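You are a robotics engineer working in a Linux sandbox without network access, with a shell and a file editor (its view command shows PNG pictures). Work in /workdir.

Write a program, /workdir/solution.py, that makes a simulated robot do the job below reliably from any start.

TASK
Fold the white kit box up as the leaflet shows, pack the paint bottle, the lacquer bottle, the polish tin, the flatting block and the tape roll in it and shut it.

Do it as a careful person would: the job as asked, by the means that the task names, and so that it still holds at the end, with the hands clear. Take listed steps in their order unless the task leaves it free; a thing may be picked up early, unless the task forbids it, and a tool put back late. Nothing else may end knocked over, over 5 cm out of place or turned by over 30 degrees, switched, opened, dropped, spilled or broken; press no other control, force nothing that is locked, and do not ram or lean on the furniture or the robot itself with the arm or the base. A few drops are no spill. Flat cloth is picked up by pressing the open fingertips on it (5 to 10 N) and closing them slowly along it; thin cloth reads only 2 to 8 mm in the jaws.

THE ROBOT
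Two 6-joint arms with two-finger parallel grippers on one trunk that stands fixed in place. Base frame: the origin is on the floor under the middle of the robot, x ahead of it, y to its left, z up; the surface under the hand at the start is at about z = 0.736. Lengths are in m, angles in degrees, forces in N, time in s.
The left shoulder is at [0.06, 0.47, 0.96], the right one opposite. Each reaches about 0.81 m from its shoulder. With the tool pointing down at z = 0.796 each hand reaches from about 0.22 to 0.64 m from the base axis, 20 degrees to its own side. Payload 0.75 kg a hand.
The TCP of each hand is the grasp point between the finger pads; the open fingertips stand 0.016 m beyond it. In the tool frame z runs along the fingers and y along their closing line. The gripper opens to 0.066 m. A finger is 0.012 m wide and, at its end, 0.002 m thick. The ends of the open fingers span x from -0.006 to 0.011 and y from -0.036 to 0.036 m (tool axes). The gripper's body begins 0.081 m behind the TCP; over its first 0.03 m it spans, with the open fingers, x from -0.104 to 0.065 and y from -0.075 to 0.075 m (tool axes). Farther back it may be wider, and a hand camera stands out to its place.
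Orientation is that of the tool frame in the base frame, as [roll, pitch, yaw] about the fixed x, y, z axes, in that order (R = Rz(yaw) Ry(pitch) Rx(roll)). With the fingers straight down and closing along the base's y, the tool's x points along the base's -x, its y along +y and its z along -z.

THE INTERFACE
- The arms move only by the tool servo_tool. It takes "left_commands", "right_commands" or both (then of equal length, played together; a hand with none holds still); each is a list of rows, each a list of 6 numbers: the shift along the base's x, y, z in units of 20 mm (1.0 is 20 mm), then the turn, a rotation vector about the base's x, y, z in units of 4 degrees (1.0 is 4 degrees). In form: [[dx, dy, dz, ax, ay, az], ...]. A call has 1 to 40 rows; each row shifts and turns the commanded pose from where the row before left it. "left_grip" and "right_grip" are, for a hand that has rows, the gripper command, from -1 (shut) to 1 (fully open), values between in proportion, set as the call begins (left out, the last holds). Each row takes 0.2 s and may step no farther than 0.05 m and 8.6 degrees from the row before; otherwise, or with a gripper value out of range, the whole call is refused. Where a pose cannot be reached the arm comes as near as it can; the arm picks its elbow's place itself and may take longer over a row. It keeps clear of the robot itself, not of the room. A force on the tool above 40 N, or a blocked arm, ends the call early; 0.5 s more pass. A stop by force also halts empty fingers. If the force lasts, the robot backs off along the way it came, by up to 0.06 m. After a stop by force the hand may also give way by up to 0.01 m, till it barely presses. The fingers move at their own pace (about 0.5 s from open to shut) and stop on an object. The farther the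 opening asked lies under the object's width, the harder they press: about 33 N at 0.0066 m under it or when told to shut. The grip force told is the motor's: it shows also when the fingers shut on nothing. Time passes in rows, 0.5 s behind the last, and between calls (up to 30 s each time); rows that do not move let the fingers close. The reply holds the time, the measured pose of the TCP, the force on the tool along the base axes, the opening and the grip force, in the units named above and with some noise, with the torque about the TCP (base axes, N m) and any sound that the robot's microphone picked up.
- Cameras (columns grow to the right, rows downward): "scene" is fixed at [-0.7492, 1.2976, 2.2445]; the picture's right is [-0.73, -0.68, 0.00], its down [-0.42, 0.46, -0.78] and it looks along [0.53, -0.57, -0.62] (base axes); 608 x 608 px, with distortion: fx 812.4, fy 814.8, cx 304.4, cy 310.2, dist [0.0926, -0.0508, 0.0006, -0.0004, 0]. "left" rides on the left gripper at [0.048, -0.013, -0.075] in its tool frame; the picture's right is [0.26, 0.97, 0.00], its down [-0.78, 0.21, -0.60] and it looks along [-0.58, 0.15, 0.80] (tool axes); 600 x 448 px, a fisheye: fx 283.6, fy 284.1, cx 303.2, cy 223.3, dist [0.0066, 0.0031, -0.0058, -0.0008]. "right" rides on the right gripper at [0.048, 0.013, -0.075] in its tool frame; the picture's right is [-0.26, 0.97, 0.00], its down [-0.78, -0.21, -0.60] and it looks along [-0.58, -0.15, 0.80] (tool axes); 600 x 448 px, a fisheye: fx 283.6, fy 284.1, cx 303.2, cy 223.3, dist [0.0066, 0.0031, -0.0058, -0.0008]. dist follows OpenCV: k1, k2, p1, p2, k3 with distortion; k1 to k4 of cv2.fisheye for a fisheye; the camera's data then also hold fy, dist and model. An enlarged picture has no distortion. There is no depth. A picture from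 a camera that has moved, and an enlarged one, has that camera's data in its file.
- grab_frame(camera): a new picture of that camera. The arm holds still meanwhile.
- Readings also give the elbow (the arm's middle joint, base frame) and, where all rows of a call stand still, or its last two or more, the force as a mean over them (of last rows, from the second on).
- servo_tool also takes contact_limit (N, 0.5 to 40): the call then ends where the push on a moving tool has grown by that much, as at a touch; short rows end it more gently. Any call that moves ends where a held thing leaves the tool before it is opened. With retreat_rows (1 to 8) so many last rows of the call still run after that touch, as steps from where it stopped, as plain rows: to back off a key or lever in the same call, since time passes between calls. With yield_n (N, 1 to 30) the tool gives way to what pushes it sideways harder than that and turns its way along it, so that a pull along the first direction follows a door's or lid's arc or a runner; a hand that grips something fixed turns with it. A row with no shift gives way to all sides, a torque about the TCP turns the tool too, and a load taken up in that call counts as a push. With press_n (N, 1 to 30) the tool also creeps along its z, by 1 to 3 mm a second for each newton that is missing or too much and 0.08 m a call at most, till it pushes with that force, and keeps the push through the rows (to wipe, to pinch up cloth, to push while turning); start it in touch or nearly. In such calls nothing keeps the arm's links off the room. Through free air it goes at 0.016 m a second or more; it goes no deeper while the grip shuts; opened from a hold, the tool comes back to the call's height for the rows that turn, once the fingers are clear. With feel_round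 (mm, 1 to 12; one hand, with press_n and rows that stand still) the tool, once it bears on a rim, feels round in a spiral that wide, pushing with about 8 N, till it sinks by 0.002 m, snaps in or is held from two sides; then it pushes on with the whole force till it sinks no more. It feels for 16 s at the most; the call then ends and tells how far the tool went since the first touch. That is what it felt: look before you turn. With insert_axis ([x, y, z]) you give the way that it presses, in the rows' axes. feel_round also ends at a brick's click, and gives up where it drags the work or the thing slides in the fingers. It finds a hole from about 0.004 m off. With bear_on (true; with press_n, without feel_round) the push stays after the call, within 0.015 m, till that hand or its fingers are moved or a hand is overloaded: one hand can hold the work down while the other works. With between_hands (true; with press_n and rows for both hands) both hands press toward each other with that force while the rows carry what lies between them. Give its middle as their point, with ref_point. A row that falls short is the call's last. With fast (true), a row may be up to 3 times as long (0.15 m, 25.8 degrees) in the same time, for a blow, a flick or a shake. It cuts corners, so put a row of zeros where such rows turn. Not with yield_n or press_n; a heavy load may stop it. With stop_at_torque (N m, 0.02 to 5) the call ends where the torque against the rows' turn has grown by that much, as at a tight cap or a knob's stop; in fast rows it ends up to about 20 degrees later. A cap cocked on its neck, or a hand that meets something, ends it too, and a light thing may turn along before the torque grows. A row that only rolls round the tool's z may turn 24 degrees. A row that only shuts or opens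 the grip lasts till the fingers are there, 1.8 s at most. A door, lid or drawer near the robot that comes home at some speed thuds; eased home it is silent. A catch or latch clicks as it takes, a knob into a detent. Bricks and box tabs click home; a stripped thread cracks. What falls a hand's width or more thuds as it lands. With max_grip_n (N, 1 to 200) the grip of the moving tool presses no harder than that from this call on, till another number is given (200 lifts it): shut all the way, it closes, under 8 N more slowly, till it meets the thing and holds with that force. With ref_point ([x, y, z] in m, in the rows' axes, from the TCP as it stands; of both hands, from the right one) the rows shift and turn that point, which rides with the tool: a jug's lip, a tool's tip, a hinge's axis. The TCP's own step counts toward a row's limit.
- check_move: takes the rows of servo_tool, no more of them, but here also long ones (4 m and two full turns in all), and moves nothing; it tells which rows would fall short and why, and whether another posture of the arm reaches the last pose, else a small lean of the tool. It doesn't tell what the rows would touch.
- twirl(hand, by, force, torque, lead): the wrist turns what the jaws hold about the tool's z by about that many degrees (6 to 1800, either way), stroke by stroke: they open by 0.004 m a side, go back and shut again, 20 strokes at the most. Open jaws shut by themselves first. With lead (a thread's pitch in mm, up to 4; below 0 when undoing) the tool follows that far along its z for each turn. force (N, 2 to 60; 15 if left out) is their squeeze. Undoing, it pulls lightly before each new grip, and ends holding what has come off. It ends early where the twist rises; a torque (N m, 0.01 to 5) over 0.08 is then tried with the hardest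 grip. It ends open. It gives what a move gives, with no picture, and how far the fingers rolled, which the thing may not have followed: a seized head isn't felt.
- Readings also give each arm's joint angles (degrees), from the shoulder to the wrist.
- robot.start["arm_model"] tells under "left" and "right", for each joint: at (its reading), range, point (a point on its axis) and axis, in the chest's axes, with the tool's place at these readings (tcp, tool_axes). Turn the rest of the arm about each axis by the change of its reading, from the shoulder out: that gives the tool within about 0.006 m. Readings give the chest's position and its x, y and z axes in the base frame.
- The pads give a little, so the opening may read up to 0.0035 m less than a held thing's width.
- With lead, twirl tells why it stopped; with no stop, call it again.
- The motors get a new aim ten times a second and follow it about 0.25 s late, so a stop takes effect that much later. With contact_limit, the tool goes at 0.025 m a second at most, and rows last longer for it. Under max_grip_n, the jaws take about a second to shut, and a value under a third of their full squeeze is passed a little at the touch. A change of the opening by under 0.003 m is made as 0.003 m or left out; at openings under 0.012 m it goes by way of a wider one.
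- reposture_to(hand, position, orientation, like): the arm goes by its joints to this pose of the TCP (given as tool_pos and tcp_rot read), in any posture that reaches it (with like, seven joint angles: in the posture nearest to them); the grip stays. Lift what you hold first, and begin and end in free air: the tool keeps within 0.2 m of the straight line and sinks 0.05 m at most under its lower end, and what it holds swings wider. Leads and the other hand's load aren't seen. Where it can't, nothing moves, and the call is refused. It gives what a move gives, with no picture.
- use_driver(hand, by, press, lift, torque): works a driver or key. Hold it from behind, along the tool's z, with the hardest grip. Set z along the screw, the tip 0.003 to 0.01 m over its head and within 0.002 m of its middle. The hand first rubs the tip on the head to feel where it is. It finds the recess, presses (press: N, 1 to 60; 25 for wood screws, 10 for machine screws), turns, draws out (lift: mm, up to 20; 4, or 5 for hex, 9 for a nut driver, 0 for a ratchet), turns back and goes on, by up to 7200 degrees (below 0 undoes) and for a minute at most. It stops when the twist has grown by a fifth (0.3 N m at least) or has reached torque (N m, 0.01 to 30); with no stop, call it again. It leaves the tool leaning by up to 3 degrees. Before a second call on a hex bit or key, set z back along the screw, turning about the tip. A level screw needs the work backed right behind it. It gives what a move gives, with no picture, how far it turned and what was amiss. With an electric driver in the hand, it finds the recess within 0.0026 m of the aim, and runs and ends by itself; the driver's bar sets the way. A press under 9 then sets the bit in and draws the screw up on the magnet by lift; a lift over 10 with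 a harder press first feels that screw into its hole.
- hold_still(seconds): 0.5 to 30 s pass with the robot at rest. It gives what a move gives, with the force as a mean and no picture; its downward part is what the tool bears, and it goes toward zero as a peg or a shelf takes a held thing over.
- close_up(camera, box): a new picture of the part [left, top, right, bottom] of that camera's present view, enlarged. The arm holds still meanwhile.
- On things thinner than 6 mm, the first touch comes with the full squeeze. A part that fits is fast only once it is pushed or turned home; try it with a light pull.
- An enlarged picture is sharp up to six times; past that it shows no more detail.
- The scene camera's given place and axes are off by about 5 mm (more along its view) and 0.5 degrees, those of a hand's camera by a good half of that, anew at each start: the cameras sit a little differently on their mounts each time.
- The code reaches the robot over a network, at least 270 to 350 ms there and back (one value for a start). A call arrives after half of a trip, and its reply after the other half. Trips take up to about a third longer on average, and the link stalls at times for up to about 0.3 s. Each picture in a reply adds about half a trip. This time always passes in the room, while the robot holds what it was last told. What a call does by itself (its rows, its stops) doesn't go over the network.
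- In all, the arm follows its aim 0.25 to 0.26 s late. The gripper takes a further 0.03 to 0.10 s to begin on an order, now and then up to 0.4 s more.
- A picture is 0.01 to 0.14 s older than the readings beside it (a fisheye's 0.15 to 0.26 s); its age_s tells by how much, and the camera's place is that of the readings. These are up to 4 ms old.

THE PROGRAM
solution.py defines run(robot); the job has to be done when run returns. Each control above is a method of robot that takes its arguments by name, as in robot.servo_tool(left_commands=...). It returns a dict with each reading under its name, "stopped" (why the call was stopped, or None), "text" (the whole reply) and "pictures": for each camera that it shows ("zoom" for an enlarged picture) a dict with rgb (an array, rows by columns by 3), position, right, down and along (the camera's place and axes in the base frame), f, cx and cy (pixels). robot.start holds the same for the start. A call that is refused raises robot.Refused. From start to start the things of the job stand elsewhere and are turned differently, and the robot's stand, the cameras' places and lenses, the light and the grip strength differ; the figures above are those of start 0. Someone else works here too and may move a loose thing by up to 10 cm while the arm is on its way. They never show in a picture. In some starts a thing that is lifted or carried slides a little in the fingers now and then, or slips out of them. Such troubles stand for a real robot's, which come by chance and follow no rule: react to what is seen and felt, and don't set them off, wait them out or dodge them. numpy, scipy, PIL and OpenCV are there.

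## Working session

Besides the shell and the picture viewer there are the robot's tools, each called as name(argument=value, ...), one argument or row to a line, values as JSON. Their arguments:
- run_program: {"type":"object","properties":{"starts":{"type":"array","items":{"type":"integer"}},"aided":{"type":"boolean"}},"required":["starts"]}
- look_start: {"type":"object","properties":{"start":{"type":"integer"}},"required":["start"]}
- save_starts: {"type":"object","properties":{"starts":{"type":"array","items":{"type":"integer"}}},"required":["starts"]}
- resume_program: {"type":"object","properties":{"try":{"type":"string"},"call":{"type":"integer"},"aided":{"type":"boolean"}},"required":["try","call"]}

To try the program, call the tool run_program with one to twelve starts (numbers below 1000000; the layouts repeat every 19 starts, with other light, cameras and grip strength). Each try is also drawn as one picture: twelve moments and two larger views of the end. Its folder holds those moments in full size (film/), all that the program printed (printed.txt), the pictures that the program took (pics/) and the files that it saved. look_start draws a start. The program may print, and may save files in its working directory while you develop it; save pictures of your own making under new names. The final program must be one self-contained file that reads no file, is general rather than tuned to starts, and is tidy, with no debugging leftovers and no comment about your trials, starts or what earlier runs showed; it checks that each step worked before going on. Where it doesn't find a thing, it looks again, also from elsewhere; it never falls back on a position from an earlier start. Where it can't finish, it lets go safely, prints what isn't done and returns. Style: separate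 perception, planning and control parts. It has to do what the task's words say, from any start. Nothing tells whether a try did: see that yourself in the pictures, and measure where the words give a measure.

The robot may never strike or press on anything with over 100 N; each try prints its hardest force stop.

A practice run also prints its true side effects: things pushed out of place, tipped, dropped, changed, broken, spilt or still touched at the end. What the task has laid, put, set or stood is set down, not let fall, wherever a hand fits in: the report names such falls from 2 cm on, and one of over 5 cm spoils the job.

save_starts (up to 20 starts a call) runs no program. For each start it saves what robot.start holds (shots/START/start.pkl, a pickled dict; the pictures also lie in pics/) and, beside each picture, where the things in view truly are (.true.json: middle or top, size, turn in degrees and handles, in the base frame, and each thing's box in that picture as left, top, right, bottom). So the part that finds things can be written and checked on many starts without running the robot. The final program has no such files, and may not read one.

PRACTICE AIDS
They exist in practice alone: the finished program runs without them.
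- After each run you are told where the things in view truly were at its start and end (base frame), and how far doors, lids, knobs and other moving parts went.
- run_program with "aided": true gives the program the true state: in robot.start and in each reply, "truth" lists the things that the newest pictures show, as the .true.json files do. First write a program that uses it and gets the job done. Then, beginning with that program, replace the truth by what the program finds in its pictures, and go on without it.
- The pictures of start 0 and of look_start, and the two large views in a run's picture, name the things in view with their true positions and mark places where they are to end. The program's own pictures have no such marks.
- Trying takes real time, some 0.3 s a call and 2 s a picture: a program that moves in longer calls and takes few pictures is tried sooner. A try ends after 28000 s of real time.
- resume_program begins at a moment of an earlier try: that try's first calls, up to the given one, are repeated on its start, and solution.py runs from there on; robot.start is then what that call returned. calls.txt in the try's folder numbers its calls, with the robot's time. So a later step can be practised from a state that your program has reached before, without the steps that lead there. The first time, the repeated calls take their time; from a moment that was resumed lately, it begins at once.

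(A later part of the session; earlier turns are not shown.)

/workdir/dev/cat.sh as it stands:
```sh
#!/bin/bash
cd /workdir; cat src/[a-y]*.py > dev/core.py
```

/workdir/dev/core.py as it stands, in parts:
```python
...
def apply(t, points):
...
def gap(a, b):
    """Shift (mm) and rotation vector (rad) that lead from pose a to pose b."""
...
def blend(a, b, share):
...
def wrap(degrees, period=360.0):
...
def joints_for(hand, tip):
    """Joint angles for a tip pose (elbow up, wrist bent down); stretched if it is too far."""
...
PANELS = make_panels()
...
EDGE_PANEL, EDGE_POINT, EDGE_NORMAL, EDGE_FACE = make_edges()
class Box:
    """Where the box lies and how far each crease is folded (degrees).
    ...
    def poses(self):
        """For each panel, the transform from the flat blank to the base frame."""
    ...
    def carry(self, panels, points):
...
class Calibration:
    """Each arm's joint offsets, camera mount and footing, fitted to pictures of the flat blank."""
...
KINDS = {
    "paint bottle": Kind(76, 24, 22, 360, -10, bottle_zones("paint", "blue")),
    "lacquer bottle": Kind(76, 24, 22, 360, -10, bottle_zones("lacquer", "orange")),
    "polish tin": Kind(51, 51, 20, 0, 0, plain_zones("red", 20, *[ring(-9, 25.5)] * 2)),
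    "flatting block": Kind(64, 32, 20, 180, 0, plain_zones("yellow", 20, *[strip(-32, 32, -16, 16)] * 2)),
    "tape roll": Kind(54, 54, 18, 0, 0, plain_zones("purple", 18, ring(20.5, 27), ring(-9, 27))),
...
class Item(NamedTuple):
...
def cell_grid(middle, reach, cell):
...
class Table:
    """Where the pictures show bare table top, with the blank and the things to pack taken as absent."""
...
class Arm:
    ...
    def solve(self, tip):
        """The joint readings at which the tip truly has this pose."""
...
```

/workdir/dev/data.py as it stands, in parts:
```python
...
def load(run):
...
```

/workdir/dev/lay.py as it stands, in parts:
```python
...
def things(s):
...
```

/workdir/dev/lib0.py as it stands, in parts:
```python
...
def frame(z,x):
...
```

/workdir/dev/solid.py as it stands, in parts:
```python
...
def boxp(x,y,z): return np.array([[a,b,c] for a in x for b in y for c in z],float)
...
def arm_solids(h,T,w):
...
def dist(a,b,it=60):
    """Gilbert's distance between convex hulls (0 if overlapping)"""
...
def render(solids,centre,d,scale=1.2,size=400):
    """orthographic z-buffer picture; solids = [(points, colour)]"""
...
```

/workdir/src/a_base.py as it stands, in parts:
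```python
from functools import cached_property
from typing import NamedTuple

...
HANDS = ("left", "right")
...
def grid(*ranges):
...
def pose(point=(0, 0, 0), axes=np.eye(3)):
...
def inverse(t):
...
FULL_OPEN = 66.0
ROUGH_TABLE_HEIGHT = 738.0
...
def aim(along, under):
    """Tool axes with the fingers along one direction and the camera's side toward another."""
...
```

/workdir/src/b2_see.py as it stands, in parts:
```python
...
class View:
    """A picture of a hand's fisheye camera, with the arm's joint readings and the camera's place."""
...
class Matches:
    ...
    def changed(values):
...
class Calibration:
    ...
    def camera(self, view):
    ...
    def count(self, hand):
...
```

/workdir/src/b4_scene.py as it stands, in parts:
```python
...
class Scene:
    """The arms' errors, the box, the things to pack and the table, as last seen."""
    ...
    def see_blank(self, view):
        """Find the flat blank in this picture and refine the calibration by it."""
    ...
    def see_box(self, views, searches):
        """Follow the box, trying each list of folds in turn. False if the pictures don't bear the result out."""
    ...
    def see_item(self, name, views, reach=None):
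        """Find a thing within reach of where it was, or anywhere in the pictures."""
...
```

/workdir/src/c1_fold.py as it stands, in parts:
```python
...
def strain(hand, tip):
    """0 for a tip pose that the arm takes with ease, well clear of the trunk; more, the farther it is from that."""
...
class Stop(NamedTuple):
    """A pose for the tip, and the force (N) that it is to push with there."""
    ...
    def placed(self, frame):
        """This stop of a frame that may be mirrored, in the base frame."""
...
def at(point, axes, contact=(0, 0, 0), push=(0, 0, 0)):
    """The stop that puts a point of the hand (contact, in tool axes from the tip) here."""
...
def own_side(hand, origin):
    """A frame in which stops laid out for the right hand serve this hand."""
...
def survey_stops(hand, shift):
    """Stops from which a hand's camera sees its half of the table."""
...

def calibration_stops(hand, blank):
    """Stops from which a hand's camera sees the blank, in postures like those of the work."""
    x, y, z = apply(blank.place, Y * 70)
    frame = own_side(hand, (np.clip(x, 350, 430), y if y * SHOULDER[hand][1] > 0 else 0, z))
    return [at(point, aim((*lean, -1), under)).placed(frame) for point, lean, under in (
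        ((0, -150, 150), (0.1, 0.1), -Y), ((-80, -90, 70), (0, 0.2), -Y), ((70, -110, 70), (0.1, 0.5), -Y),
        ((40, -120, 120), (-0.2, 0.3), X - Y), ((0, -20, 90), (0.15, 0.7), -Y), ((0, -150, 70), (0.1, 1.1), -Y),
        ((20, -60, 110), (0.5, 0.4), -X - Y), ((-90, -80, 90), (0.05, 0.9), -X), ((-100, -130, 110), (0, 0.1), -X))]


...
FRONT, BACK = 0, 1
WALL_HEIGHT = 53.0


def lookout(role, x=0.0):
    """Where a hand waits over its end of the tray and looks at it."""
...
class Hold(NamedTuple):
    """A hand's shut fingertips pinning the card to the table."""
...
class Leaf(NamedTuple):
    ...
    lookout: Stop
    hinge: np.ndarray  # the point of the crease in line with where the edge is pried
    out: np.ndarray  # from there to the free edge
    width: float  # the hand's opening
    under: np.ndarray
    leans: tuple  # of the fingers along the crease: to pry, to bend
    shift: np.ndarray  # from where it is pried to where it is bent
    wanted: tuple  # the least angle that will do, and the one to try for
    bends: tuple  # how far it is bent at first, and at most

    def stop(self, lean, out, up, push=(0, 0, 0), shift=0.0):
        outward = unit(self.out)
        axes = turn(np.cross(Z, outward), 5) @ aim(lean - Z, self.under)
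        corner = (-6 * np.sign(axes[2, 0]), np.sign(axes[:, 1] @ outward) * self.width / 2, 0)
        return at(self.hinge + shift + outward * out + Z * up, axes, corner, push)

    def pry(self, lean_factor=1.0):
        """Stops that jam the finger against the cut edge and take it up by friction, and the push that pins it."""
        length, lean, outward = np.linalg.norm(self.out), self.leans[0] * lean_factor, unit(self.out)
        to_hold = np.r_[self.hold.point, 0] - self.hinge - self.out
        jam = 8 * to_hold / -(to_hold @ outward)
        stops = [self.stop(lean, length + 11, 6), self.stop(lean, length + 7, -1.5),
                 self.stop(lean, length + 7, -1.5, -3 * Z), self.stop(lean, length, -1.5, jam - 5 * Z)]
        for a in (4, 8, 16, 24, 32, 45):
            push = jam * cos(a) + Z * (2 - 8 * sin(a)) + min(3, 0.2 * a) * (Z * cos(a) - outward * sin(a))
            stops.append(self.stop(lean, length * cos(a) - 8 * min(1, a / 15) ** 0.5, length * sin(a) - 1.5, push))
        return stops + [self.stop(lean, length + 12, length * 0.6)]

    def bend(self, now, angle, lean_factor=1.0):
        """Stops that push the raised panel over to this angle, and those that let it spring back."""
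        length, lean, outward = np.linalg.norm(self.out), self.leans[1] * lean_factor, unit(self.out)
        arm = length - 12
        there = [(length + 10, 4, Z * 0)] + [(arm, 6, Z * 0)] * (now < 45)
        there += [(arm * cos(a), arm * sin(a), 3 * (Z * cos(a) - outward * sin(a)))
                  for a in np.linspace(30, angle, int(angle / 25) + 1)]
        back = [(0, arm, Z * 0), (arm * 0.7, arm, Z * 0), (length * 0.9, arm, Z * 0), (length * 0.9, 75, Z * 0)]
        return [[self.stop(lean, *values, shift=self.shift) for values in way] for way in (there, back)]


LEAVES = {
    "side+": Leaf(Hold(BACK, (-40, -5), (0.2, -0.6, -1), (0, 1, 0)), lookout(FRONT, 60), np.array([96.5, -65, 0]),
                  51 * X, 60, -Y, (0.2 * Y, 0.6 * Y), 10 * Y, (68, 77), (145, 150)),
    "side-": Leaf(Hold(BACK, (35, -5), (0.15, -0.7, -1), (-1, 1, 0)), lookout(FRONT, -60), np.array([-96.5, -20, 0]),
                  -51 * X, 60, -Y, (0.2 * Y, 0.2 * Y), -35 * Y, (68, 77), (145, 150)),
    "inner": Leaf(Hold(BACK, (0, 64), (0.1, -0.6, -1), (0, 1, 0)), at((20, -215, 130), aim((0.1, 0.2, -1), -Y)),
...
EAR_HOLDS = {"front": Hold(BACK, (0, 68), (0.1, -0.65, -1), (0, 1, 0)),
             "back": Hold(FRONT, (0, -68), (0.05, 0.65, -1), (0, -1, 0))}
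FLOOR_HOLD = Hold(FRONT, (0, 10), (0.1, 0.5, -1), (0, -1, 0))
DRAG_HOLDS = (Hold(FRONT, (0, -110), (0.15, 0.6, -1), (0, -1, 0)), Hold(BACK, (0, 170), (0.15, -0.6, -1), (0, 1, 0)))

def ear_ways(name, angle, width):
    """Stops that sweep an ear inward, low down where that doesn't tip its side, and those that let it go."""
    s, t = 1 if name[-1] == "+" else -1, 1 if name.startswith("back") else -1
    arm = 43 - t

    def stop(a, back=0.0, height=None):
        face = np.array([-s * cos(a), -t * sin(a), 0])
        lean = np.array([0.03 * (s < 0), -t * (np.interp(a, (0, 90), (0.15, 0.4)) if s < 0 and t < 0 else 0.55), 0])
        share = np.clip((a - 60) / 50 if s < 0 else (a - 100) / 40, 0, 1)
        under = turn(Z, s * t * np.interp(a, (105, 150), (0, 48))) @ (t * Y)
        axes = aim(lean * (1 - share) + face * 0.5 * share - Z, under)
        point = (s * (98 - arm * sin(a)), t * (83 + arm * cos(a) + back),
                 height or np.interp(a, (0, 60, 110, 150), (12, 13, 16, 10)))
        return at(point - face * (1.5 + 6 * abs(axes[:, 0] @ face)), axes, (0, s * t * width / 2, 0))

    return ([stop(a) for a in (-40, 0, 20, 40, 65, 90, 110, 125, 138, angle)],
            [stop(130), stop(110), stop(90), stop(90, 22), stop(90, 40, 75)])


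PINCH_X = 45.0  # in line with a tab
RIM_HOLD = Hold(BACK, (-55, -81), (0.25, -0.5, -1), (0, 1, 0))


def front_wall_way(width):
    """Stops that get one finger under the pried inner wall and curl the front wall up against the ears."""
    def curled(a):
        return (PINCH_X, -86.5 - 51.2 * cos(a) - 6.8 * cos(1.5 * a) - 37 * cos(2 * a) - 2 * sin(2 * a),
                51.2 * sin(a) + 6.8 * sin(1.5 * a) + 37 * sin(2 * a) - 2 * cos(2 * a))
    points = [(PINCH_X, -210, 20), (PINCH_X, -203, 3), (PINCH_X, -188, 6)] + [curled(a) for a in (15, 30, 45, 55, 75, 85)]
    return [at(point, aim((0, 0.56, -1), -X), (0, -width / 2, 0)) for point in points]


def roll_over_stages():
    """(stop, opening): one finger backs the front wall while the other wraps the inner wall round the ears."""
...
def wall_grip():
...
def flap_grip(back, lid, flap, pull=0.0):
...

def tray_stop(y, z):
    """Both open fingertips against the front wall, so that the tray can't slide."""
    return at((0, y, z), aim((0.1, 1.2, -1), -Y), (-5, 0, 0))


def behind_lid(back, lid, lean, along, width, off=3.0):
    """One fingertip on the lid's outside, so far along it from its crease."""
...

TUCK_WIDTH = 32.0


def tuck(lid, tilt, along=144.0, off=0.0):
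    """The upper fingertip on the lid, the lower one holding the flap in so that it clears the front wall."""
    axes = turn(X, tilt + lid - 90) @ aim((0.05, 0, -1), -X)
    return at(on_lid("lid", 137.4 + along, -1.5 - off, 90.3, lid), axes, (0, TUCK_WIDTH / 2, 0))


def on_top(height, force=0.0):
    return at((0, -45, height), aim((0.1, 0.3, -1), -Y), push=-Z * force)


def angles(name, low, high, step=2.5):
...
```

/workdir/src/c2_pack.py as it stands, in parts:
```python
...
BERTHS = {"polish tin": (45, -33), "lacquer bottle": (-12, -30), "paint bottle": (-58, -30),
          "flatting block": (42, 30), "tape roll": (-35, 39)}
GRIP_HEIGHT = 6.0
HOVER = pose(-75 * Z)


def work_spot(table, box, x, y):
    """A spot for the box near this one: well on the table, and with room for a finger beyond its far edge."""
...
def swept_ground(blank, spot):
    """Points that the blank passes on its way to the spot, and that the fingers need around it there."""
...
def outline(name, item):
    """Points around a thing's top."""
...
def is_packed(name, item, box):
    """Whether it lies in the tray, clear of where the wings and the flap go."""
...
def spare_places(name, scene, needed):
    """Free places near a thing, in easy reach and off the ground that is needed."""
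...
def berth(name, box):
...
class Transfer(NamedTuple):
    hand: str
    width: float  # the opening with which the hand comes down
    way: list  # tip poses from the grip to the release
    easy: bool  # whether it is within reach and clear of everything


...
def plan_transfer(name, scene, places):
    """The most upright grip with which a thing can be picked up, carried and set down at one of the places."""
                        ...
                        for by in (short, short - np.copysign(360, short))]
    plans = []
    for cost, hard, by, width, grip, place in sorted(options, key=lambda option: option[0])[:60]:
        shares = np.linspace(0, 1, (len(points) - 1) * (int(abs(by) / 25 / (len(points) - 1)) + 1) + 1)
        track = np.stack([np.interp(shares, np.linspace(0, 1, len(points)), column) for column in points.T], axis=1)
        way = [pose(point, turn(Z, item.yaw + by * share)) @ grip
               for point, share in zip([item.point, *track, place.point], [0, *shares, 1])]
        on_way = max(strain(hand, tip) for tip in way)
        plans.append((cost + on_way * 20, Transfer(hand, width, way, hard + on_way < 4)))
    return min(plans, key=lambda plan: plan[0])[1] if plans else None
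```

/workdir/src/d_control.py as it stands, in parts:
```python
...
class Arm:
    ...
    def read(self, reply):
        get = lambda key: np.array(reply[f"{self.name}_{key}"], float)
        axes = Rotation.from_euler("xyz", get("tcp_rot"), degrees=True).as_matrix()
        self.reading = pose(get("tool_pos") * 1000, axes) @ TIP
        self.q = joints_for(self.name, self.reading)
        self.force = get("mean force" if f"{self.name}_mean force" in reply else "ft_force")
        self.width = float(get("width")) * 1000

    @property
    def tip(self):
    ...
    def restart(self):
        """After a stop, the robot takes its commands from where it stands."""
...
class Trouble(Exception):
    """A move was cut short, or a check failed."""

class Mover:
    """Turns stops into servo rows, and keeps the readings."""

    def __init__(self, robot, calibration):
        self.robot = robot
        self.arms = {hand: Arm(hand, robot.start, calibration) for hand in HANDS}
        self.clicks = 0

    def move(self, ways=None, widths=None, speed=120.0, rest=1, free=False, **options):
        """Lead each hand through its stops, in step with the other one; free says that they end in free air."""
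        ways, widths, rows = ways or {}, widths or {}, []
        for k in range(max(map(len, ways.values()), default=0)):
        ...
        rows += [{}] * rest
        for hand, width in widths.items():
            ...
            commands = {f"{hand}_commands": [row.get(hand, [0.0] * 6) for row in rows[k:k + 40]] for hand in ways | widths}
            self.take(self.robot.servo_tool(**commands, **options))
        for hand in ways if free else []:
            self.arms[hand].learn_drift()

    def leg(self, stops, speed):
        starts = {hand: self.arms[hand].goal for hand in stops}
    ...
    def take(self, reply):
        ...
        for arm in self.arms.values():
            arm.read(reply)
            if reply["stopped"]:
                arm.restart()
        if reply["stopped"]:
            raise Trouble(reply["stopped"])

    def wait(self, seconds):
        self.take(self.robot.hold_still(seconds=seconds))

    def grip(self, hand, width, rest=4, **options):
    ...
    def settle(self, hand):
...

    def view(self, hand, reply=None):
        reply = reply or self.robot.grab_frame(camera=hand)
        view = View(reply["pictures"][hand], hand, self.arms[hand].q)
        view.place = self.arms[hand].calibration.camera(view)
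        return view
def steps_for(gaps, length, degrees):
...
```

```bash
cd /workdir && cat > src/e_job.py <<'EOF'


# ============================================================== the job

class Worker:
    """Moves and looks in the box's frame."""

    def __init__(self, robot):
        self.scene = Scene()
        self.mover = Mover(robot, self.scene.calibration)
        self.pinned = None  # the hold that is being kept

    @property
    def box(self):
        return self.scene.box

    @property
    def folds(self):
        return self.scene.box.folds

    def hand(self, role):
        return HANDS[int((role == FRONT) == (self.box.side > 0))]

    def expect(self, folds=None, by=(0, 0, 0)):
        self.scene.box = self.box.changed(by, folds)

    def go(self, role, stops, width=None, **options):
        hand = self.hand(role)
        self.mover.move({hand: [stop.placed(self.box.place) for stop in stops]},
                        None if width is None else {hand: width}, **options)

    def travel(self, stops, width=None):
        """Lead the hands of these roles to their stops, over all that lies on the table."""
        if self.pinned and self.pinned.role in stops:
            self.pinned = None
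        self.mover.travel({self.hand(role): stop.placed(self.box.place) for role, stop in stops.items()},
                          clear_height(self.box), width)

    def look(self, roles, *searches):
        """Follow the box with these hands' cameras, from higher up as well if need be."""
        hands, views = [self.hand(role) for role in roles], []
        for shift in (None, pose((25, 0, 35))):
            if shift is not None:
                self.mover.move({hand: [Stop(shift @ self.mover.arms[hand].goal.tip)] for hand in hands}, free=True)
            views += [self.mover.view(hand) for hand in hands]
            if self.scene.see_box(views, searches):
                return
        raise Trouble("the box isn't seen as expected")

    def inspect(self, stops, *searches):
        self.travel(stops)
        self.look(stops, *searches)

    def pin(self, hold, force=20.0):
        if self.pinned != hold:
            self.travel({hold.role: hold.stop(8)}, 0)
            self.go(hold.role, [hold.stop(3), hold.stop(3, force)], speed=40)
            self.pinned = hold

    def withdraw(self):
        """Let go of the card, and lead both hands back along their fingers and up."""
        self.pinned = None
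        for hand, arm in self.mover.arms.items():
            if self.box and arm.tip[2, 3] < clear_height(self.box):
                if arm.pinching:
                    self.mover.grip(hand, max(arm.width + 8, 40))
                self.mover.move({hand: [Stop(arm.tip), Stop(pose(Z * 10) @ arm.tip @ pose(-Z * 50))]}, speed=60, free=True)
        if self.box:
            self.mover.travel({hand: rest_stop(hand) for hand in HANDS}, clear_height(self.box))


class Packer(Worker):
    """Finds the blank and the things, and moves the things."""

    def survey(self, hands, shift=0):
        views = []
        for stops in zip(*(survey_stops(hand, shift) for hand in hands)):
            self.mover.travel(dict(zip(hands, stops)), ROUGH_TABLE_HEIGHT + 200)
            views += [self.mover.view(hand) for hand in hands]
        return views

    def find_all(self):
        scene = self.scene
        views = [self.mover.view(hand) for hand in HANDS] + self.survey(HANDS)
        for view in views:
            scene.see_blank(view)
        check(self.box, "the blank isn't found")
        for hand in HANDS:
            for stop in calibration_stops(hand, self.box):
                self.mover.travel({hand: stop}, self.box.height + 60)
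                scene.see_blank(self.mover.view(hand))
            self.mover.travel({hand: rest_stop(hand)}, self.box.height + 60)
            check(scene.calibration.count(hand) > 6, "too few pictures show the blank")
        for view in views:
            view.place = scene.calibration.camera(view)
        for name in KINDS:
            if not scene.see_item(name, views):
                self.search(name)
        scene.table = Table(views, scene.calibration.blanks[0], scene.items.values())

    def search(self, name):
        check(any(self.scene.see_item(name, self.survey(HANDS, shift)) for shift in (0, 190, -120)), f"the {name} isn't found")

    def approach(self, name, places):
        """Hover over a thing till it is seen to lie still under the hand; returns the plan for it."""
        for _ in range(4):
            before, plan = self.scene.items[name], plan_transfer(name, self.scene, places())
            check(plan, f"the {name} is out of reach")
            self.mover.travel({hand: rest_stop(hand) for hand in HANDS if hand != plan.hand}, clear_height(self.box))
            self.mover.travel({plan.hand: Stop(plan.way[0] @ HOVER)}, clear_height(self.box), FULL_OPEN)
            if not self.scene.see_item(name, [self.mover.view(plan.hand)], 130):
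                self.search(name)
            elif np.linalg.norm(self.scene.items[name].point - before.point) < 12:
                return plan_transfer(name, self.scene, places()) or plan
        raise Trouble(f"the {name} isn't where it was seen")

    def transfer(self, name, places):
        """Pick a thing up and set it down at one of the places that this function gives."""
        mover, kind = self.mover, KINDS[name]
        plan = self.approach(name, places)
        hand, way = plan.hand, [Stop(tip) for tip in plan.way]
        mover.travel({hand: Stop(plan.way[0] @ pose(-Z * 32))}, self.box.height, plan.width)
        mover.settle(hand)
        mover.move({hand: way[:1]}, speed=50)
        held = mover.grip(hand, 0, rest=7, max_grip_n=ITEM_GRIP)
        check(abs(held - kind.width) < 7, f"the {name} isn't in the fingers")
        mover.move({hand: way[1:-1]}, speed=100)
        check(mover.arms[hand].width > held - 5, f"the {name} has slipped out")
        mover.move({hand: way[-1:]}, speed=50)
        mover.grip(hand, held + 9, max_grip_n=200)
        mover.move({hand: [Stop(plan.way[-1] @ HOVER)]}, speed=70, free=True)
        self.scene.items[name] = plan.place
        mover.grip(hand, FULL_OPEN)
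        check(self.scene.see_item(name, [mover.view(hand)], 60), f"the {name} isn't seen where it was set down")

    def clear_ground(self):
        needed = swept_ground(self.box, work_spot(self.scene.table, self.box, *BLANK_SPOT))
        for name in KINDS:
            if needed.query(outline(name, self.scene.items[name])[:, :2])[0].min() < 12:
                self.transfer(name, lambda: spare_places(name, self.scene, needed))

    def pack(self, name):
        self.inspect({FRONT: lookout(FRONT)})
        self.transfer(name, lambda: berth(name, self.box))
        check(is_packed(name, self.scene.items[name], self.box), f"the {name} lies askew")


class Job(Packer):
    """Folds the box and shuts it."""

    def slide(self, roles, spot):
        """Slide the box to a spot with the hands that have hold of it."""
        start, by = self.box, spot - self.box.spot
        moves = [start.changed(by * share).place @ inverse(start.place) for share in (0.25, 0.5, 0.75, 1)]
        self.mover.move({hand: [self.mover.arms[hand].goal.placed(move) for move in moves]
                         for hand in map(self.hand, roles)}, speed=40)
        self.expect(by=by)

    def lay_out(self):
        """Bring the blank to where both hands reach all of it."""
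        spot = work_spot(self.scene.table, self.box, *BLANK_SPOT)
        for _ in range(4):
            self.inspect({hold.role: hold.stop(90) for hold in DRAG_HOLDS})
            if (np.abs(spot - self.box.spot) < (9, 15, 3)).all():
                return
            self.travel({hold.role: hold.stop(8) for hold in DRAG_HOLDS}, 0)
            for hold in DRAG_HOLDS:
                self.go(hold.role, [hold.stop(3), hold.stop(3, 8)], speed=40)
            self.slide((FRONT, BACK), spot)
        raise Trouble("the blank doesn't slide")

    def pry(self, name, crease):
        """Pin the card, and pry a panel off the table far enough for a finger to get under it."""
        leaf = LEAVES[name]
        role, search = 1 - leaf.hold.role, angles(crease, 0, 110)
        self.inspect({role: leaf.lookout}, search)
        self.pin(leaf.hold)
        self.look([role], search)
        for _ in range(3):
            if self.folds[crease] > PRIED:
                return
            way = self.reachable(role, leaf.pry)
            self.travel({role: way[0]}, leaf.width)
            self.go(role, way[1:4], speed=30)
            self.go(role, way[4:-1], speed=30)
            self.go(role, way[-1:])
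            self.inspect({role: leaf.lookout}, search)
        check(self.folds[crease] > PRIED, "the finger slips off the edge")

    def reachable(self, role, way_for):
        """The way with the least lean of the fingers that the arm reaches."""
        ways = [way_for(lean) for lean in (1, 1.5, 2, 2.5, 3)]
        return min(ways, key=lambda way: max(strain(self.hand(role), stop.placed(self.box.place).tip) for stop in way))

    def fold_leaf(self, name):
        """Raise a panel, and hold it bent over so that its crease sets."""
        self.pry(name, name)
        leaf = LEAVES[name]
        role, (least, best), (angle, most) = 1 - leaf.hold.role, leaf.wanted, leaf.bends
        for _ in range(3):
            if self.folds[name] > least:
                return
            way = self.reachable(role, lambda lean: leaf.bend(self.folds[name], angle, lean))
            self.travel({role: way[0]}, leaf.width)
            self.go(role, way[1:-4], speed=60)
            self.mover.wait(leaf.seconds)
            self.go(role, way[-4:], speed=60)
            self.expect({name: best})
            self.inspect({role: leaf.lookout}, angles(name, 0, 115))
            angle = min(angle + (best - self.folds[name]) * 1.3, most)
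        check(self.folds[name] > least, "it springs back too far")

    def fold_ear(self, name):
        hold = EAR_HOLDS[name.split()[0]]
        role, search = 1 - hold.role, angles(name, 0, 115, 5)
        self.inspect({role: lookout(role)}, search)
        if self.pinned != hold:
            self.pin(hold)
            self.look([role], search)
        for _ in range(2):
            there, back = ear_ways(name)
            self.travel({role: there[0]}, EAR_WIDTH)
            self.go(role, there[1:], speed=60)
            self.mover.wait(12)
            self.go(role, back)
            self.expect({name: 88})
            self.inspect({role: lookout(role)}, search)
            if self.folds[name] > 72:
                return
        raise Trouble("it springs back too far")

    def roll_front_wall(self):
        """Stand the front wall up, roll the inner wall over the ears and press its tabs home."""
        if self.folds["front"] > 10:
            self.inspect({FRONT: lookout(FRONT), BACK: lookout(BACK)}, FRONT_WALL_SHAPES)
            self.pin(LEAVES["inner"].hold)
            self.look([FRONT])
        else:
            self.pry("inner", "rim")
        way, stages = front_wall_way(), roll_over_stages()
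        if self.folds["front"] > 70 and self.folds["inner"] > 60:
            way = [stages[0][0].placed(pose(Z * 25))]
        self.travel({FRONT: way[0]}, FRONT_WALL_WIDTH)
        self.expect(LOCKED)
        self.go(FRONT, way, speed=60)
        clicks = self.mover.clicks
        for stop, width in stages[:-1]:
            self.go(FRONT, [stop], width, speed=40)
        self.go(FRONT, [stages[-1][0]], 0, speed=40, rest=8, max_grip_n=12)
        self.travel({BACK: RIM_HOLD.stop(WALL_HEIGHT + 12)})
        self.go(BACK, [RIM_HOLD.stop(WALL_HEIGHT), RIM_HOLD.stop(WALL_HEIGHT, 18)], speed=30)
        for _ in range(8):
            self.mover.grip(self.hand(FRONT), 0, rest=6, max_grip_n=200)
            self.mover.grip(self.hand(FRONT), 34, rest=5)
            if self.mover.clicks >= clicks + 2:
                break
        self.mover.grip(self.hand(FRONT), 56)
        self.inspect({FRONT: lookout(FRONT), BACK: lookout(BACK)}, FRONT_WALL_SHAPES)
        check(self.folds["front"] > 80 and self.folds["rim"] + self.folds["inner"] > 165, "the tabs aren't home")
        self.expect(LOCKED)

    def shift_tray(self):
        """Bring the lid to where both hands reach it."""
        spot = work_spot(self.scene.table, self.box, *LID_SPOT)
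        self.inspect({FRONT: lookout(FRONT)})
        self.travel({FRONT: wall_grip()}, 40)
        check(self.mover.grip(self.hand(FRONT), 0) > 4, "the front wall isn't in the fingers")
        self.slide([FRONT], spot)
        self.mover.grip(self.hand(FRONT), 40)

    def raise_back_wall(self):
        """Draw the tray back by its flap, then pull the lid up, taut, so that the back wall's crease gives."""
        searches = angles("back", 0, 60), angles("flap", 10, 110, 5)
        self.inspect({BACK: LEAVES["flap"].lookout, FRONT: lookout(FRONT)}, *searches)
        if self.folds["back"] > RAISED:
            return
        hand, flap = self.hand(BACK), self.folds["flap"]
        grip = flap_grip(self.folds["back"], 0, flap)
        self.travel({BACK: Stop(grip.tip @ pose(-Z * 35))}, 24)
        self.go(BACK, [grip], speed=50)
        check(self.mover.grip(hand, 0) > 1, "the flap isn't in the fingers")
        self.slide([BACK], self.box.spot + np.r_[self.box.place[:2, 1] * (TRAY_Y - self.box.spot[1] * self.box.side), 0])
        self.inspect({FRONT: lookout(FRONT)})
        self.pin(FLOOR_HOLD, 16)
        up, down = pull_up_ways(flap)
        self.expect({"back": 60})
        self.go(BACK, up, speed=80)
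        self.mover.wait(8)
        self.go(BACK, down, speed=80)
        self.mover.grip(hand, 24)
        self.go(BACK, [Stop(down[-1].tip @ pose(-Z * 45))], free=True)
        self.expect({"back": 25})
        self.inspect({FRONT: lookout(FRONT)}, *searches)
        check(self.folds["back"] > RAISED, "the back wall lies flat again")

    def shut(self):
        self.inspect({FRONT: lookout(FRONT), BACK: HIGH_LOOKOUT}, LID_SHAPES, angles("flap", 10, 110, 5))
        self.travel({FRONT: tray_stop(-125, 50)}, 60)
        self.go(FRONT, [tray_stop(-100, 38), tray_stop(-90, 38)], speed=50)
        way, straddle = lid_ways(self.folds["back"], self.folds["lid"])
        self.travel({BACK: way[0]}, PUSH_WIDTH)
        self.expect({"back": 90, "lid": 0})
        self.go(BACK, way[1:], speed=60)
        self.go(BACK, straddle[:1], STRADDLE_WIDTH, speed=60)
        self.go(BACK, straddle[1:], speed=40)
        self.go(FRONT, [tray_stop(-135, 40), tray_stop(-145, 125)], TUCK_WIDTH, free=True)
        self.expect({"lid": 58})
        self.look([FRONT], angles("lid", 30, 80))
        way = tuck_way(self.folds["lid"])
        self.go(FRONT, way[:1], free=True)
        self.go(FRONT, way[1:], speed=40)
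        self.expect(SHUT)
        self.travel({BACK: lookout(BACK)})
        self.inspect({FRONT: lookout(FRONT), BACK: lookout(BACK)}, LID_SHAPES)
        check(self.folds["back"] + self.folds["lid"] > 168, "the flap isn't in")
        self.travel({FRONT: on_top(75)}, 0)
        self.go(FRONT, [on_top(WALL_HEIGHT + 1)], speed=30, rest=3)
        self.inspect({FRONT: lookout(FRONT), BACK: lookout(BACK)}, LID_SHAPES)
        check(self.folds["back"] + self.folds["lid"] > 175, "the lid doesn't stay down")

    def steps(self):
        ears = [f"{end} ear{sign}" for end in ("front", "back") for sign in "-+"]
        return [("find the blank and the things", self.find_all), ("make room", self.clear_ground),
                ("lay the blank out", self.lay_out),
                *((f"fold {name}", partial(self.fold_leaf, name)) for name in ("side+", "side-")),
                *((f"fold {name}", partial(self.fold_ear, name)) for name in ears),
                ("lock the front wall", self.roll_front_wall), ("shift the tray", self.shift_tray),
                *((f"fold {name}", partial(self.fold_leaf, name)) for name in ("wing+", "wing-", "flap")),
                ("raise the back wall", self.raise_back_wall),
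                *((f"pack the {name}", partial(self.pack, name)) for name in BERTHS), ("shut the lid", self.shut)]

    def attempt(self, title, step):
        for _ in range(4):
            try:
                step()
                return True
            except Trouble as trouble:
                print(f"{title}: {trouble}")
                with suppress(Trouble):
                    self.withdraw()
        return False


def run(robot):
    job = Job(robot)
    steps = job.steps()
    while steps and job.attempt(*steps[0]):
        steps.pop(0)
    with suppress(Trouble):
        job.withdraw()
    print("Not done: " + ", ".join(title for title, _ in steps) if steps else "The box is folded, packed and shut.")
EOF
python3 - <<'EOF'
import re
def sub(f,a,b,n=1):
    s=open(f).read(); assert a in s,(f,a); open(f,'w').write(s.replace(a,b) if n==0 else s.replace(a,b,n))
sub('src/a_base.py','from functools import cached_property\n','"""Folds the white kit box up from its flat blank, packs five things in it and shuts it."""\n\nfrom contextlib import suppress\nfrom functools import cached_property, partial\n')
f='src/c1_fold.py'
sub(f,'''def calibration_stops(''','''def rest_stop(hand):
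    return at((350, -330, 170), aim((0.1, 0.15, -1), -X - Y)).placed(own_side(hand, Z * ROUGH_TABLE_HEIGHT))


def clear_height(box):
    """The height at which the fingertips pass over the box and the things."""
    return max(box.carry(EDGE_PANEL, EDGE_POINT)[:, 2].max(), box.height + 25) + 22


def calibration_stops(''')
sub(f,'''WALL_HEIGHT = 53.0
''','''WALL_HEIGHT = 53.0
PRIED, RAISED = 6.5, 12.0  # the folds from which a finger gets under a panel, and under the lid
BLANK_SPOT, LID_SPOT, TRAY_Y = (410, -50), (390, -120), -40  # for the walls, for the lid's folds, for packing
''')
sub(f,'''    bends: tuple  # how far it is bent at first, and at most
''','''    bends: tuple  # how far it is bent at first, and at most
    seconds: float = 8.0  # for which it is held bent
''')
sub(f,'''        """Stops that jam the finger against the cut edge and take it up by friction, and the push that pins it."""''','''        """Stops that jam the finger against the cut edge, take it up by friction and leave it."""''')
sub(f,'''        """Stops that push the raised panel over to this angle, and those that let it spring back."""''','''        """Stops that push the raised panel over to this angle; the last four let it spring back."""''')
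sub(f,'''        return [[self.stop(lean, *values, shift=self.shift) for values in way] for way in (there, back)]''','''        return [self.stop(lean, *values, shift=self.shift) for values in there + back]''')
sub(f,'(68, 77), (145, 150))','(68, 77), (145, 150), 14)',0)
sub(f,'''def ear_ways(name, angle, width):''','''def ear_ways(name):''')
sub(f,'''s * t * width / 2, 0))''','''s * t * EAR_WIDTH / 2, 0))''')
sub(f,'125, 138, angle)]','125, 138, 150)]')
sub(f,'''

def ear_ways''','''EAR_WIDTH, FRONT_WALL_WIDTH, PUSH_WIDTH, STRADDLE_WIDTH, TUCK_WIDTH = 38.0, 52.0, 5.0, 50.0, 32.0  # openings


def ear_ways''')
sub(f,'''TUCK_WIDTH = 32.0


''','')
sub(f,'''RIM_HOLD = Hold(BACK, (-55, -81), (0.25, -0.5, -1), (0, 1, 0))
''','''RIM_HOLD = Hold(BACK, (-55, -81), (0.25, -0.5, -1), (0, 1, 0))
LOCKED = {"front": 90, "rim": 81, "inner": 99, "side+": 89, "side-": 89, "front ear+": 90, "front ear-": 90}
FRONT_WALL_SHAPES = [dict(zip(("front", "rim", "inner"), folds)) for folds in
                     [(90, 81, 99), *grid([87], [35, 50, 65], [75, 90, 105]), *grid(range(0, 70, 8), [10, 25, 50, 80], [0, 20, 50])]]
''')
sub(f,'def front_wall_way(width):','def front_wall_way():')
sub(f,'(0, -width / 2, 0)) for point in points]','(0, -FRONT_WALL_WIDTH / 2, 0)) for point in points]')
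sub(f,'''def tray_stop(''','''def pull_up_ways(flap):
    up = [flap_grip(back, lid, min(flap, most), pull)
          for back, lid, most, pull in ((8, 3, 90, 0), (25, 8, 60, 4), (50, 12, 40, 6), (65, 12, 25, 6))]
    return up, [flap_grip(45, 2, min(flap, 45)), flap_grip(27, 0, flap)]


HIGH_LOOKOUT = at((0, 330, 200), aim((0.05, -0.5, -1), -X))
SHUT = {"back": 88, "lid": 90, "flap": 90}
LID_SHAPES = [{"back": back, "lid": lid} for back, lid in
              [*grid(range(10, 45, 3), [0]), *grid(range(30, 90, 7), range(10, 81, 5)), *grid([88], range(70, 97, 2))]]


def tray_stop(''')
sub(f,'''def tuck(lid''','''def lid_ways(back, lid):
    """Stops that push the lid upright, and those that fold it over with a finger on either side of its crease."""
    first = behind_lid(back, lid, 1.3, 120, PUSH_WIDTH, 12)
    way = [first.placed(pose((0, 95, -15))), first]
    way += [behind_lid(b, max(lid, l), lean, along, PUSH_WIDTH)
            for b, l, lean, along in ((55, 15, 1.3, 120), (60, 30, 1.2, 70), (62, 30, 1.2, 40))]
    return way, [behind_lid(b, l, lean, along, STRADDLE_WIDTH)
                 for b, l, lean, along in ((80, 35, 1.2, 35), (90, 45, 1.2, 37), (90, 60, 1, 37), (90, 70, 0.8, 37))]


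def tuck(lid''')
sub(f,'''def on_top(''','''def tuck_way(lid):
    """Stops that slide in along the lid, which bends the flap in, and then lead the lid down."""
    return [tuck(*values) for values in ((lid + 1, 66, 195, 10), (lid + 1, 66, 165, 6), (lid + 1, 66, 140, 3),
                                         (max(lid, 68), 66, 140), (78, 62, 140), (81, 40), (85, 20))]


def on_top(''')
f='src/c2_pack.py'
sub(f,'GRIP_HEIGHT = 6.0\n','GRIP_HEIGHT = 6.0\nITEM_GRIP = 15.0  # N\n')
sub(f,'    easy: bool  # whether it is within reach and clear of everything\n','    place: Item\n')
sub(f,'Transfer(hand, width, way, hard + on_way < 4)','Transfer(hand, width, way, place)')
s=open(f).read().rstrip('\n')+'\n'; open(f,'w').write(s)
f='src/d_control.py'
sub(f,'''        self.width = float(get("width")) * 1000
''','''        self.width = float(get("width")) * 1000
        self.pinching = self.width > 1 and get("grip_force") > 4
''')
sub(f,'''class Mover:''','''def check(condition, complaint):
    if not condition:
        raise Trouble(complaint)


class Mover:''')
sub(f,'''            self.take(self.robot.servo_tool(**commands, **options))
''','''            try:
                self.take(self.robot.servo_tool(**commands, **options))
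            except self.robot.Refused as refusal:
                self.stopped(str(refusal))
''')
sub(f,'''            arm.read(reply)
            if reply["stopped"]:
                arm.restart()
        if reply["stopped"]:
            raise Trouble(reply["stopped"])
''','''            arm.read(reply)
        if reply["stopped"]:
            self.stopped(reply["stopped"])

    def stopped(self, reason):
        for arm in self.arms.values():
            arm.restart()
        raise Trouble(reason)
''')
sub(f,'''    def view(self, hand, reply=None):
        reply = reply or self.robot.grab_frame(camera=hand)
        view = View(reply["pictures"][hand], hand, self.arms[hand].q)''','''    def view(self, hand):
        view = View(self.robot.grab_frame(camera=hand)["pictures"][hand], hand, self.arms[hand].q)''')
EOF
cat > dev/ed.py <<'EOF'
def sub(f,a,b,n=1):
    f='/workdir/'+f; s=open(f).read(); assert a in s,(f,a); open(f,'w').write(s.replace(a,b) if n==0 else s.replace(a,b,n))
EOF
grep -n "grip_force\|mean force" runs/054_start6/printed.txt | head -3; python3 - <<'EOF'
import pickle
L=pickle.load(open('/workdir/runs/054_start6/log.pkl','rb'))
print(L[3]['reply']['text']); print(L[3]['reply'].keys()); print(L[3]['reply']['truth'][:3])
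EOF
cat dev/lay.py; head -c 300 runs/054_start6/calls.txt; ls runs/056_start1
```

```text
time: 592.3
left_tool_pos: [0.4171, 0.0598, 0.8137]
left_tcp_rot: [-138.8, -1.8, -173.0]
left_ft_force: [0.1, 3.0, -2.0]
left_moment: [-0.16, 0.23, -0.12]
left_width: 0.0495
left_grip_force: 0.0
left_joint angles: [38.9, 35.9, 0.0, 96.9, 63.1, 32.2, -4.5]
left_elbow: [0.2349, 0.3292, 1.168]
right_tool_pos: [0.4123, -0.0946, 0.8717]
right_tcp_rot: [141.2, 0.6, 176.1]
right_ft_force: [-7.5, -10.2, 4.7]
right_moment: [-0.11, 0.25, 0.35]
right_width: 0.032
right_grip_force: 0.2
right_joint angles: [36.2, 25.4, 0.0, 101.0, 50.9, 37.6, 2.7]
right_elbow: [0.207, -0.3621, 1.2048]
left joints allow a turn about the tool's z of: [170.0, -180.0]
right joints allow a turn about the tool's z of: [170.0, -180.0]
chest position: [-0.0, 0.0, 0.9602]
chest axes: [[1.0, 0.0, 0.0], [0.0, 1.0, 0.0], [0.0, 0.0, 1.0]]
dict_keys(['stopped', 'text', 'time', 'left_tool_pos', 'left_tcp_rot', 'left_ft_force', 'left_moment', 'left_width', 'left_grip_force', 'left_joint angles', 'left_elbow', 'right_tool_pos', 'right_tcp_rot', 'right_ft_force', 'right_moment', 'right_width', 'right_grip_force', 'right_joint angles', 'right_elbow', "left joints allow a turn about the tool's z of", "right joints allow a turn about the tool's z of", 'chest position', 'chest axes', 'truth'])
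[{'name': 'white kit box', 'centre': [0.403, -0.033, 0.742], 'size': [0.193, 0.173, 0.003], 'yaw': 0.0, 'tilt': 0, 'foot_top_z': [0.74, 0.743]}, {'name': 'paint bottle', 'centre': [0.35, -0.336, 0.751], 'size': [0.076, 0.024, 0.022], 'yaw': -85.0, 'tilt': 0, 'foot_top_z': [0.74, 0.762]}, {'name': 'white kit box inside', 'top': [0.403, -0.031, 0.743], 'size': [0.166, 0.136], 'yaw': 0.0}]
import sys,json,pickle; sys.path.insert(0,'/workdir/dev')
from core2 import *
def things(s):
    d={}
    for c in ['scene','left','right']:
        for t in json.load(open(f'/workdir/shots/{s}/pics/000_{c}.true.json'))['things']: d.setdefault(t['name'],t)
    return d
if __name__=='__main__':
    out=[]
    for s in range(19):
        d=things(s); b=d['white kit box']; v=View(pickle.load(open(f'/workdir/shots/{s}/start.pkl','rb'))['pictures']['scene'])
        k=3.3; ys,xs=np.meshgrid(720-np.arange(440)*k,800-np.arange(210)*k)
        im=v.sample(v.project(np.stack([xs,ys,xs*0+b['centre'][2]*1e3],-1))).astype(np.uint8)[...,::-1].copy()
        px=lambda p: np.c_[(720-p[:,1])/k,(800-p[:,0])/k].astype(np.int32)
        for n,P in PANELS.items(): cv2.polylines(im,[px(P[3]+(410,-40))],True,(0,0,255),1)
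        for n,t in d.items():
            if 'kit' not in n: cv2.circle(im,tuple(px(np.array([t['centre']])*1e3)[0].tolist()),10,(0,255,0),1)
        cv2.putText(im,'%d: %d %d %d'%(s,b['centre'][0]*1e3,b['centre'][1]*1e3,b['yaw']),(2,205),0,0.5,(0,255,255),1); out.append(im)
    out.append(im*0); cv2.imwrite('/tmp/m.png',np.vstack([np.hstack(out[i:i+4]) for i in range(0,20,4)]))
1 0.2 s close_up
2 3.4 s servo_tool
3 8.8 s servo_tool
4 10.3 s servo_tool
5 12.7 s servo_tool
6 17.9 s servo_tool
7 19.3 s servo_tool
8 21.2 s servo_tool
9 22.6 s servo_tool
10 25.7 s servo_tool
11 27.2 s servo_tool
12 30.0 s servo_tool
13 32.1 s servo_tool
14 35.1 s servo_tool
15 36.6 s servo_toolcal.pkl
calls.txt
film
film.png
log.pkl
log.txt
pics
printed.txt
solution.py
```

```bash
cd /workdir && cat > dev/dry.py <<'EOF'
"""kinematic dry run of the job: dry.py START [first-step last-step] [p]; reach + collision check"""
import sys,os,pickle,json,inspect,numpy as np
sys.path.insert(0,'/workdir/dev')
from solid import *
import core
np.set_printoptions(precision=0,suppress=True,linewidth=200)
def box_solids(box):
    return {n:apply(box.poses[k],np.vstack([np.c_[PANELS[n][3],np.full(len(PANELS[n][3]),z)] for z in (-1.5,1.5)])) for k,n in enumerate(PANELS)}
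def things(s):
    d={}
    for c in ['scene','left','right']:
        for t in json.load(open(f'/workdir/shots/{s}/pics/000_{c}.true.json'))['things']: d.setdefault(t['name'],t)
    return d
class Fake:
    class Refused(Exception): pass
    def __init__(s,S): s.start=pickle.load(open(f'/workdir/shots/{S}/start.pkl','rb'))
pics=[]; T0=[0]; ON=[True]
def tag():
    return '/'.join('%s:%d'%(f.function,f.lineno) for f in inspect.stack(0)[2:7][::-1] if f.filename.endswith('core.py') and f.function not in('attempt','go'))
def move(self,ways=None,widths=None,speed=120,rest=1,**k):
    ways=ways or {}
    for h,w in (widths or {}).items(): self.arms[h].width=w if w or ways else HELD[0]
    bad={}
    def note(k,v): bad[k]=min(bad.get(k,1e9),round(float(v)))
    T0[0]+=0.9+0.2*rest
    for i in range(max(map(len,ways.values()),default=0)):
        gs=[gap(self.arms[h].goal.tip,w[i].tip) for h,w in ways.items() if i<len(w)]
        n=steps_for(gs,30,15); T0[0]+=0.2*steps_for(gs,speed*.2,6.5)
        for t in np.arange(1,n+1)/n if ON[0] else [1]:
            T={h:blend(a.goal.tip,ways[h][i].tip,t) if i<len(ways.get(h,[])) else a.goal.tip for h,a in self.arms.items()}
            if not ON[0]: continue
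            so={h:arm_solids(h,T[h],self.arms[h].width) for h in HANDS}
            for h in ways:
                d=np.degrees(joints_for(h,T[h]))
                if d[1]>67: note(h[0]+' -q2',-d[1])
                if d[2]<15: note(h[0]+' q3',d[2])
                if d[4]<17: note(h[0]+' q5',d[4])
                if d[4]>121: note(h[0]+' -q5',-d[4])
                if abs(d[5])>168: note(h[0]+' -q6',-abs(d[5]))
                if abs(d[3])>150: note(h[0]+' -q4',-abs(d[3]))
                for a,p in so[h].items():
                    if a in('upper',): continue
                    if p[:,0].min()<190:
                        v=dist(p,boxp((-200,170),(-700,700),(700,830)))
                        if v<15: note(h[0]+' '+a+'/slab',v)
                    if p[:,0].max()>615: note(h[0]+' -xmax',-p[:,0].max())
                    if a[0]!='f' or a=='fore':
                        if p[:,2].min()<H+12: note(h[0]+' '+a+'/table',p[:,2].min()-H)
                        for b,q in (box_solids(job.box).items() if job.box else ()):
                            if q[:,2].max()+10>p[:,2].min():
                                v=dist(p,q)
                                if v<8: note(h[0]+' '+a+'/'+b,v)
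            for a,p in so['left'].items():
                for b,q in so['right'].items():
                    if p[:,1].min()-q[:,1].max()<18:
                        v=dist(p,q)
                        if v<18: note('l %s/r %s'%(a,b),v)
        for h in ways:
            a=self.arms[h]; a.goal=Stop(T[h]); a.q=a.solve(T[h])
    if bad: print('  !!',tag(),bad)
    if 'p' in sys.argv and ON[0] and ways:
        so=[(q,(235,235,235)) for q in box_solids(job.box).values()]
        for h,c in (('left',(60,150,60)),('right',(60,60,180))): so+=[(q,c) for q in arm_solids(h,self.arms[h].goal.tip,self.arms[h].width).values()]
        pics.append(render(so,apply(job.box.place,(0,70,110)),[-1,0.15,-0.45],0.5,300))
Mover.move=move; Mover.view=lambda s,h: type('V',(),{})(); Mover.wait=lambda s,t: T0.__setitem__(0,T0[0]+t); Mover.settle=lambda s,h:0
Calibration.camera=lambda s,v:0; Calibration.count=lambda s,h:9
class FT:
    def __init__(s,*a): s.cells=cell_grid(np.array([450.,0]),850,5.)
    def room_at(s,p): return np.minimum(p[...,0]-250,630-p[...,0])
core.Table=FT
HELD=[8]
nums=[int(a) for a in sys.argv[2:] if a.isdigit()] or [0,99]
for S in map(int,sys.argv[1].split(',')):
    tr=things(S); b=tr['white kit box']; H=b['centre'][2]*1e3
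    def see_blank(s,v):
        s.box=Box((b['centre'][0]*1e3,b['centre'][1]*1e3,wrap(b['yaw'],180)),H,1 if abs(wrap(b['yaw']))<90 else -1); s.calibration.blanks=[s.box]
    seen={}
    def see_box(s,views,searches):
        for c in searches:
            if len(c[0])==1:
                n=list(c[0])[0]; seen[n]=seen.get(n,0)+1
                if seen[n]==3 and s.box.folds[n]==0: s.box=s.box.changed(folds={n:12})
        return True
    def see_item(s,name,views,reach=None):
        HELD[0]=KINDS[name].width
        if name not in s.items:
            t=tr.get(name) or things(6)[name]; s.items[name]=Item(np.r_[np.array(t['centre'][:2])*1e3,H-1.5],t['yaw'],1)
        return True
    Scene.see_blank=see_blank; Scene.see_box=see_box; Scene.see_item=see_item
    job=Job(Fake(S)); T0[0]=0; print('START',S)
    for k,(title,step) in enumerate(job.steps()):
        ON[0]=k>=nums[0]
        if k>nums[1]: break
        try: step()
        except Trouble as e: print('TROUBLE',e)
        if 'v' in sys.argv: print(k,title,round(T0[0]))
if pics:
    pics+=[pics[0]*0]*(-len(pics)%5); cv2.imwrite('/tmp/d.png',np.vstack([np.hstack(pics[i:i+5]) for i in range(0,len(pics),5)]))
EOF
dev/cat.sh; time python3 dev/dry.py 6 v 2>&1 | cut -c1-260
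```

```text
START 6
0 find the blank and the things 70
1 make room 70
2 lay the blank out 83
  !! fold_leaf:1427/pry:1413/travel:1266/travel:1219 {'r -xmax': -623}
  !! fold_leaf:1427/pry:1414 {'r -xmax': -619}
  !! fold_leaf:1427/pry:1416 {'r -xmax': -624}
  !! fold_leaf:1427/pry:1417/inspect:1281/travel:1266/travel:1213 {'r -xmax': -624}
  !! fold_leaf:1434/travel:1266/travel:1219 {'r -xmax': -622}
3 fold side+ 130
  !! fold_leaf:1427/pry:1415 {'l rail/r rail': 18, 'l rail/r f-': 13}
4 fold side- 179
  !! fold_ear:1453 {'l mount/r mount': 14}
  !! fold_ear:1455 {'l mount/r mount': 15}
5 fold front ear- 215
6 fold front ear+ 243
7 fold back ear- 279
8 fold back ear+ 307
  !! roll_front_wall:1488/inspect:1281/travel:1266/travel:1213 {'l rail/r cam': 0}
  !! roll_front_wall:1488/inspect:1281/travel:1266/travel:1219 {'l rail/r f+': 11, 'l rail/r rail': 0, 'l rail/r cam': 17}
9 lock the front wall 400
10 shift the tray 413
  !! fold_leaf:1427/pry:1407/pin:1287 {'r cam/back ear-': 7}
11 fold wing+ 461
  !! fold_leaf:1427/pry:1407/pin:1286/travel:1266/travel:1213 {'r cam/back ear-': 7}
12 fold wing- 502
  !! fold_leaf:1427/pry:1415 {'l rail/r mount': 15}
  !! fold_leaf:1435 {'l rail/r mount': 3, 'l f-/r mount': 15}
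  !! fold_leaf:1437 {'l f-/r mount': 17, 'l rail/r mount': 3}
13 fold flap 544
  !! raise_back_wall:1514/pin:1286/travel:1266/travel:1219 {'r cam/rim': 6, 'r cam/inner': 8}
  !! raise_back_wall:1514/pin:1287 {'r cam/front': 5, 'r cam/rim': 3, 'r cam/inner': 5}
  !! raise_back_wall:1523/inspect:1281/travel:1266/travel:1213 {'r cam/front': 5, 'r cam/rim': 3, 'r cam/inner': 5}
14 raise the back wall 590
Traceback (most recent call last):
  File "/workdir/dev/dry.py", line 94, in <module>
    try: step()
         ~~~~^^
  File "/workdir/dev/core.py", line 1374, in pack
    self.transfer(name, lambda: berth(name, self.box))
    ~~~~~~~~~~~~~^^^^^^^^^^^^^^^^^^^^^^^^^^^^^^^^^^^^^
  File "/workdir/dev/core.py", line 1350, in transfer
    plan = self.approach(name, places)
  File "/workdir/dev/core.py", line 1337, in approach
    before, plan = self.scene.items[name], plan_transfer(name, self.scene, places())
                                           ~~~~~~~~~~~~~^^^^^^^^^^^^^^^^^^^^^^^^^^^^
  File "/workdir/dev/core.py", line 1031, in plan_transfer
    points = carry_points(item.point, places[0].point, box, obstacles)
  File "/workdir/dev/core.py", line 1019, in carry_points
    corners = [start, *(apply(box.place, (165, along, 0)) for along in ((360,) * (x < 150 and y > 300) + (140,)) * detour), end]
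                                                                        ~~~~~~~^~~~~~~~~~~~~~~~~~~~~~~
TypeError: can't multiply sequence by non-int of type 'numpy.bool'
real	0m3.884s
user	0m3.860s
sys	0m0.097s
```

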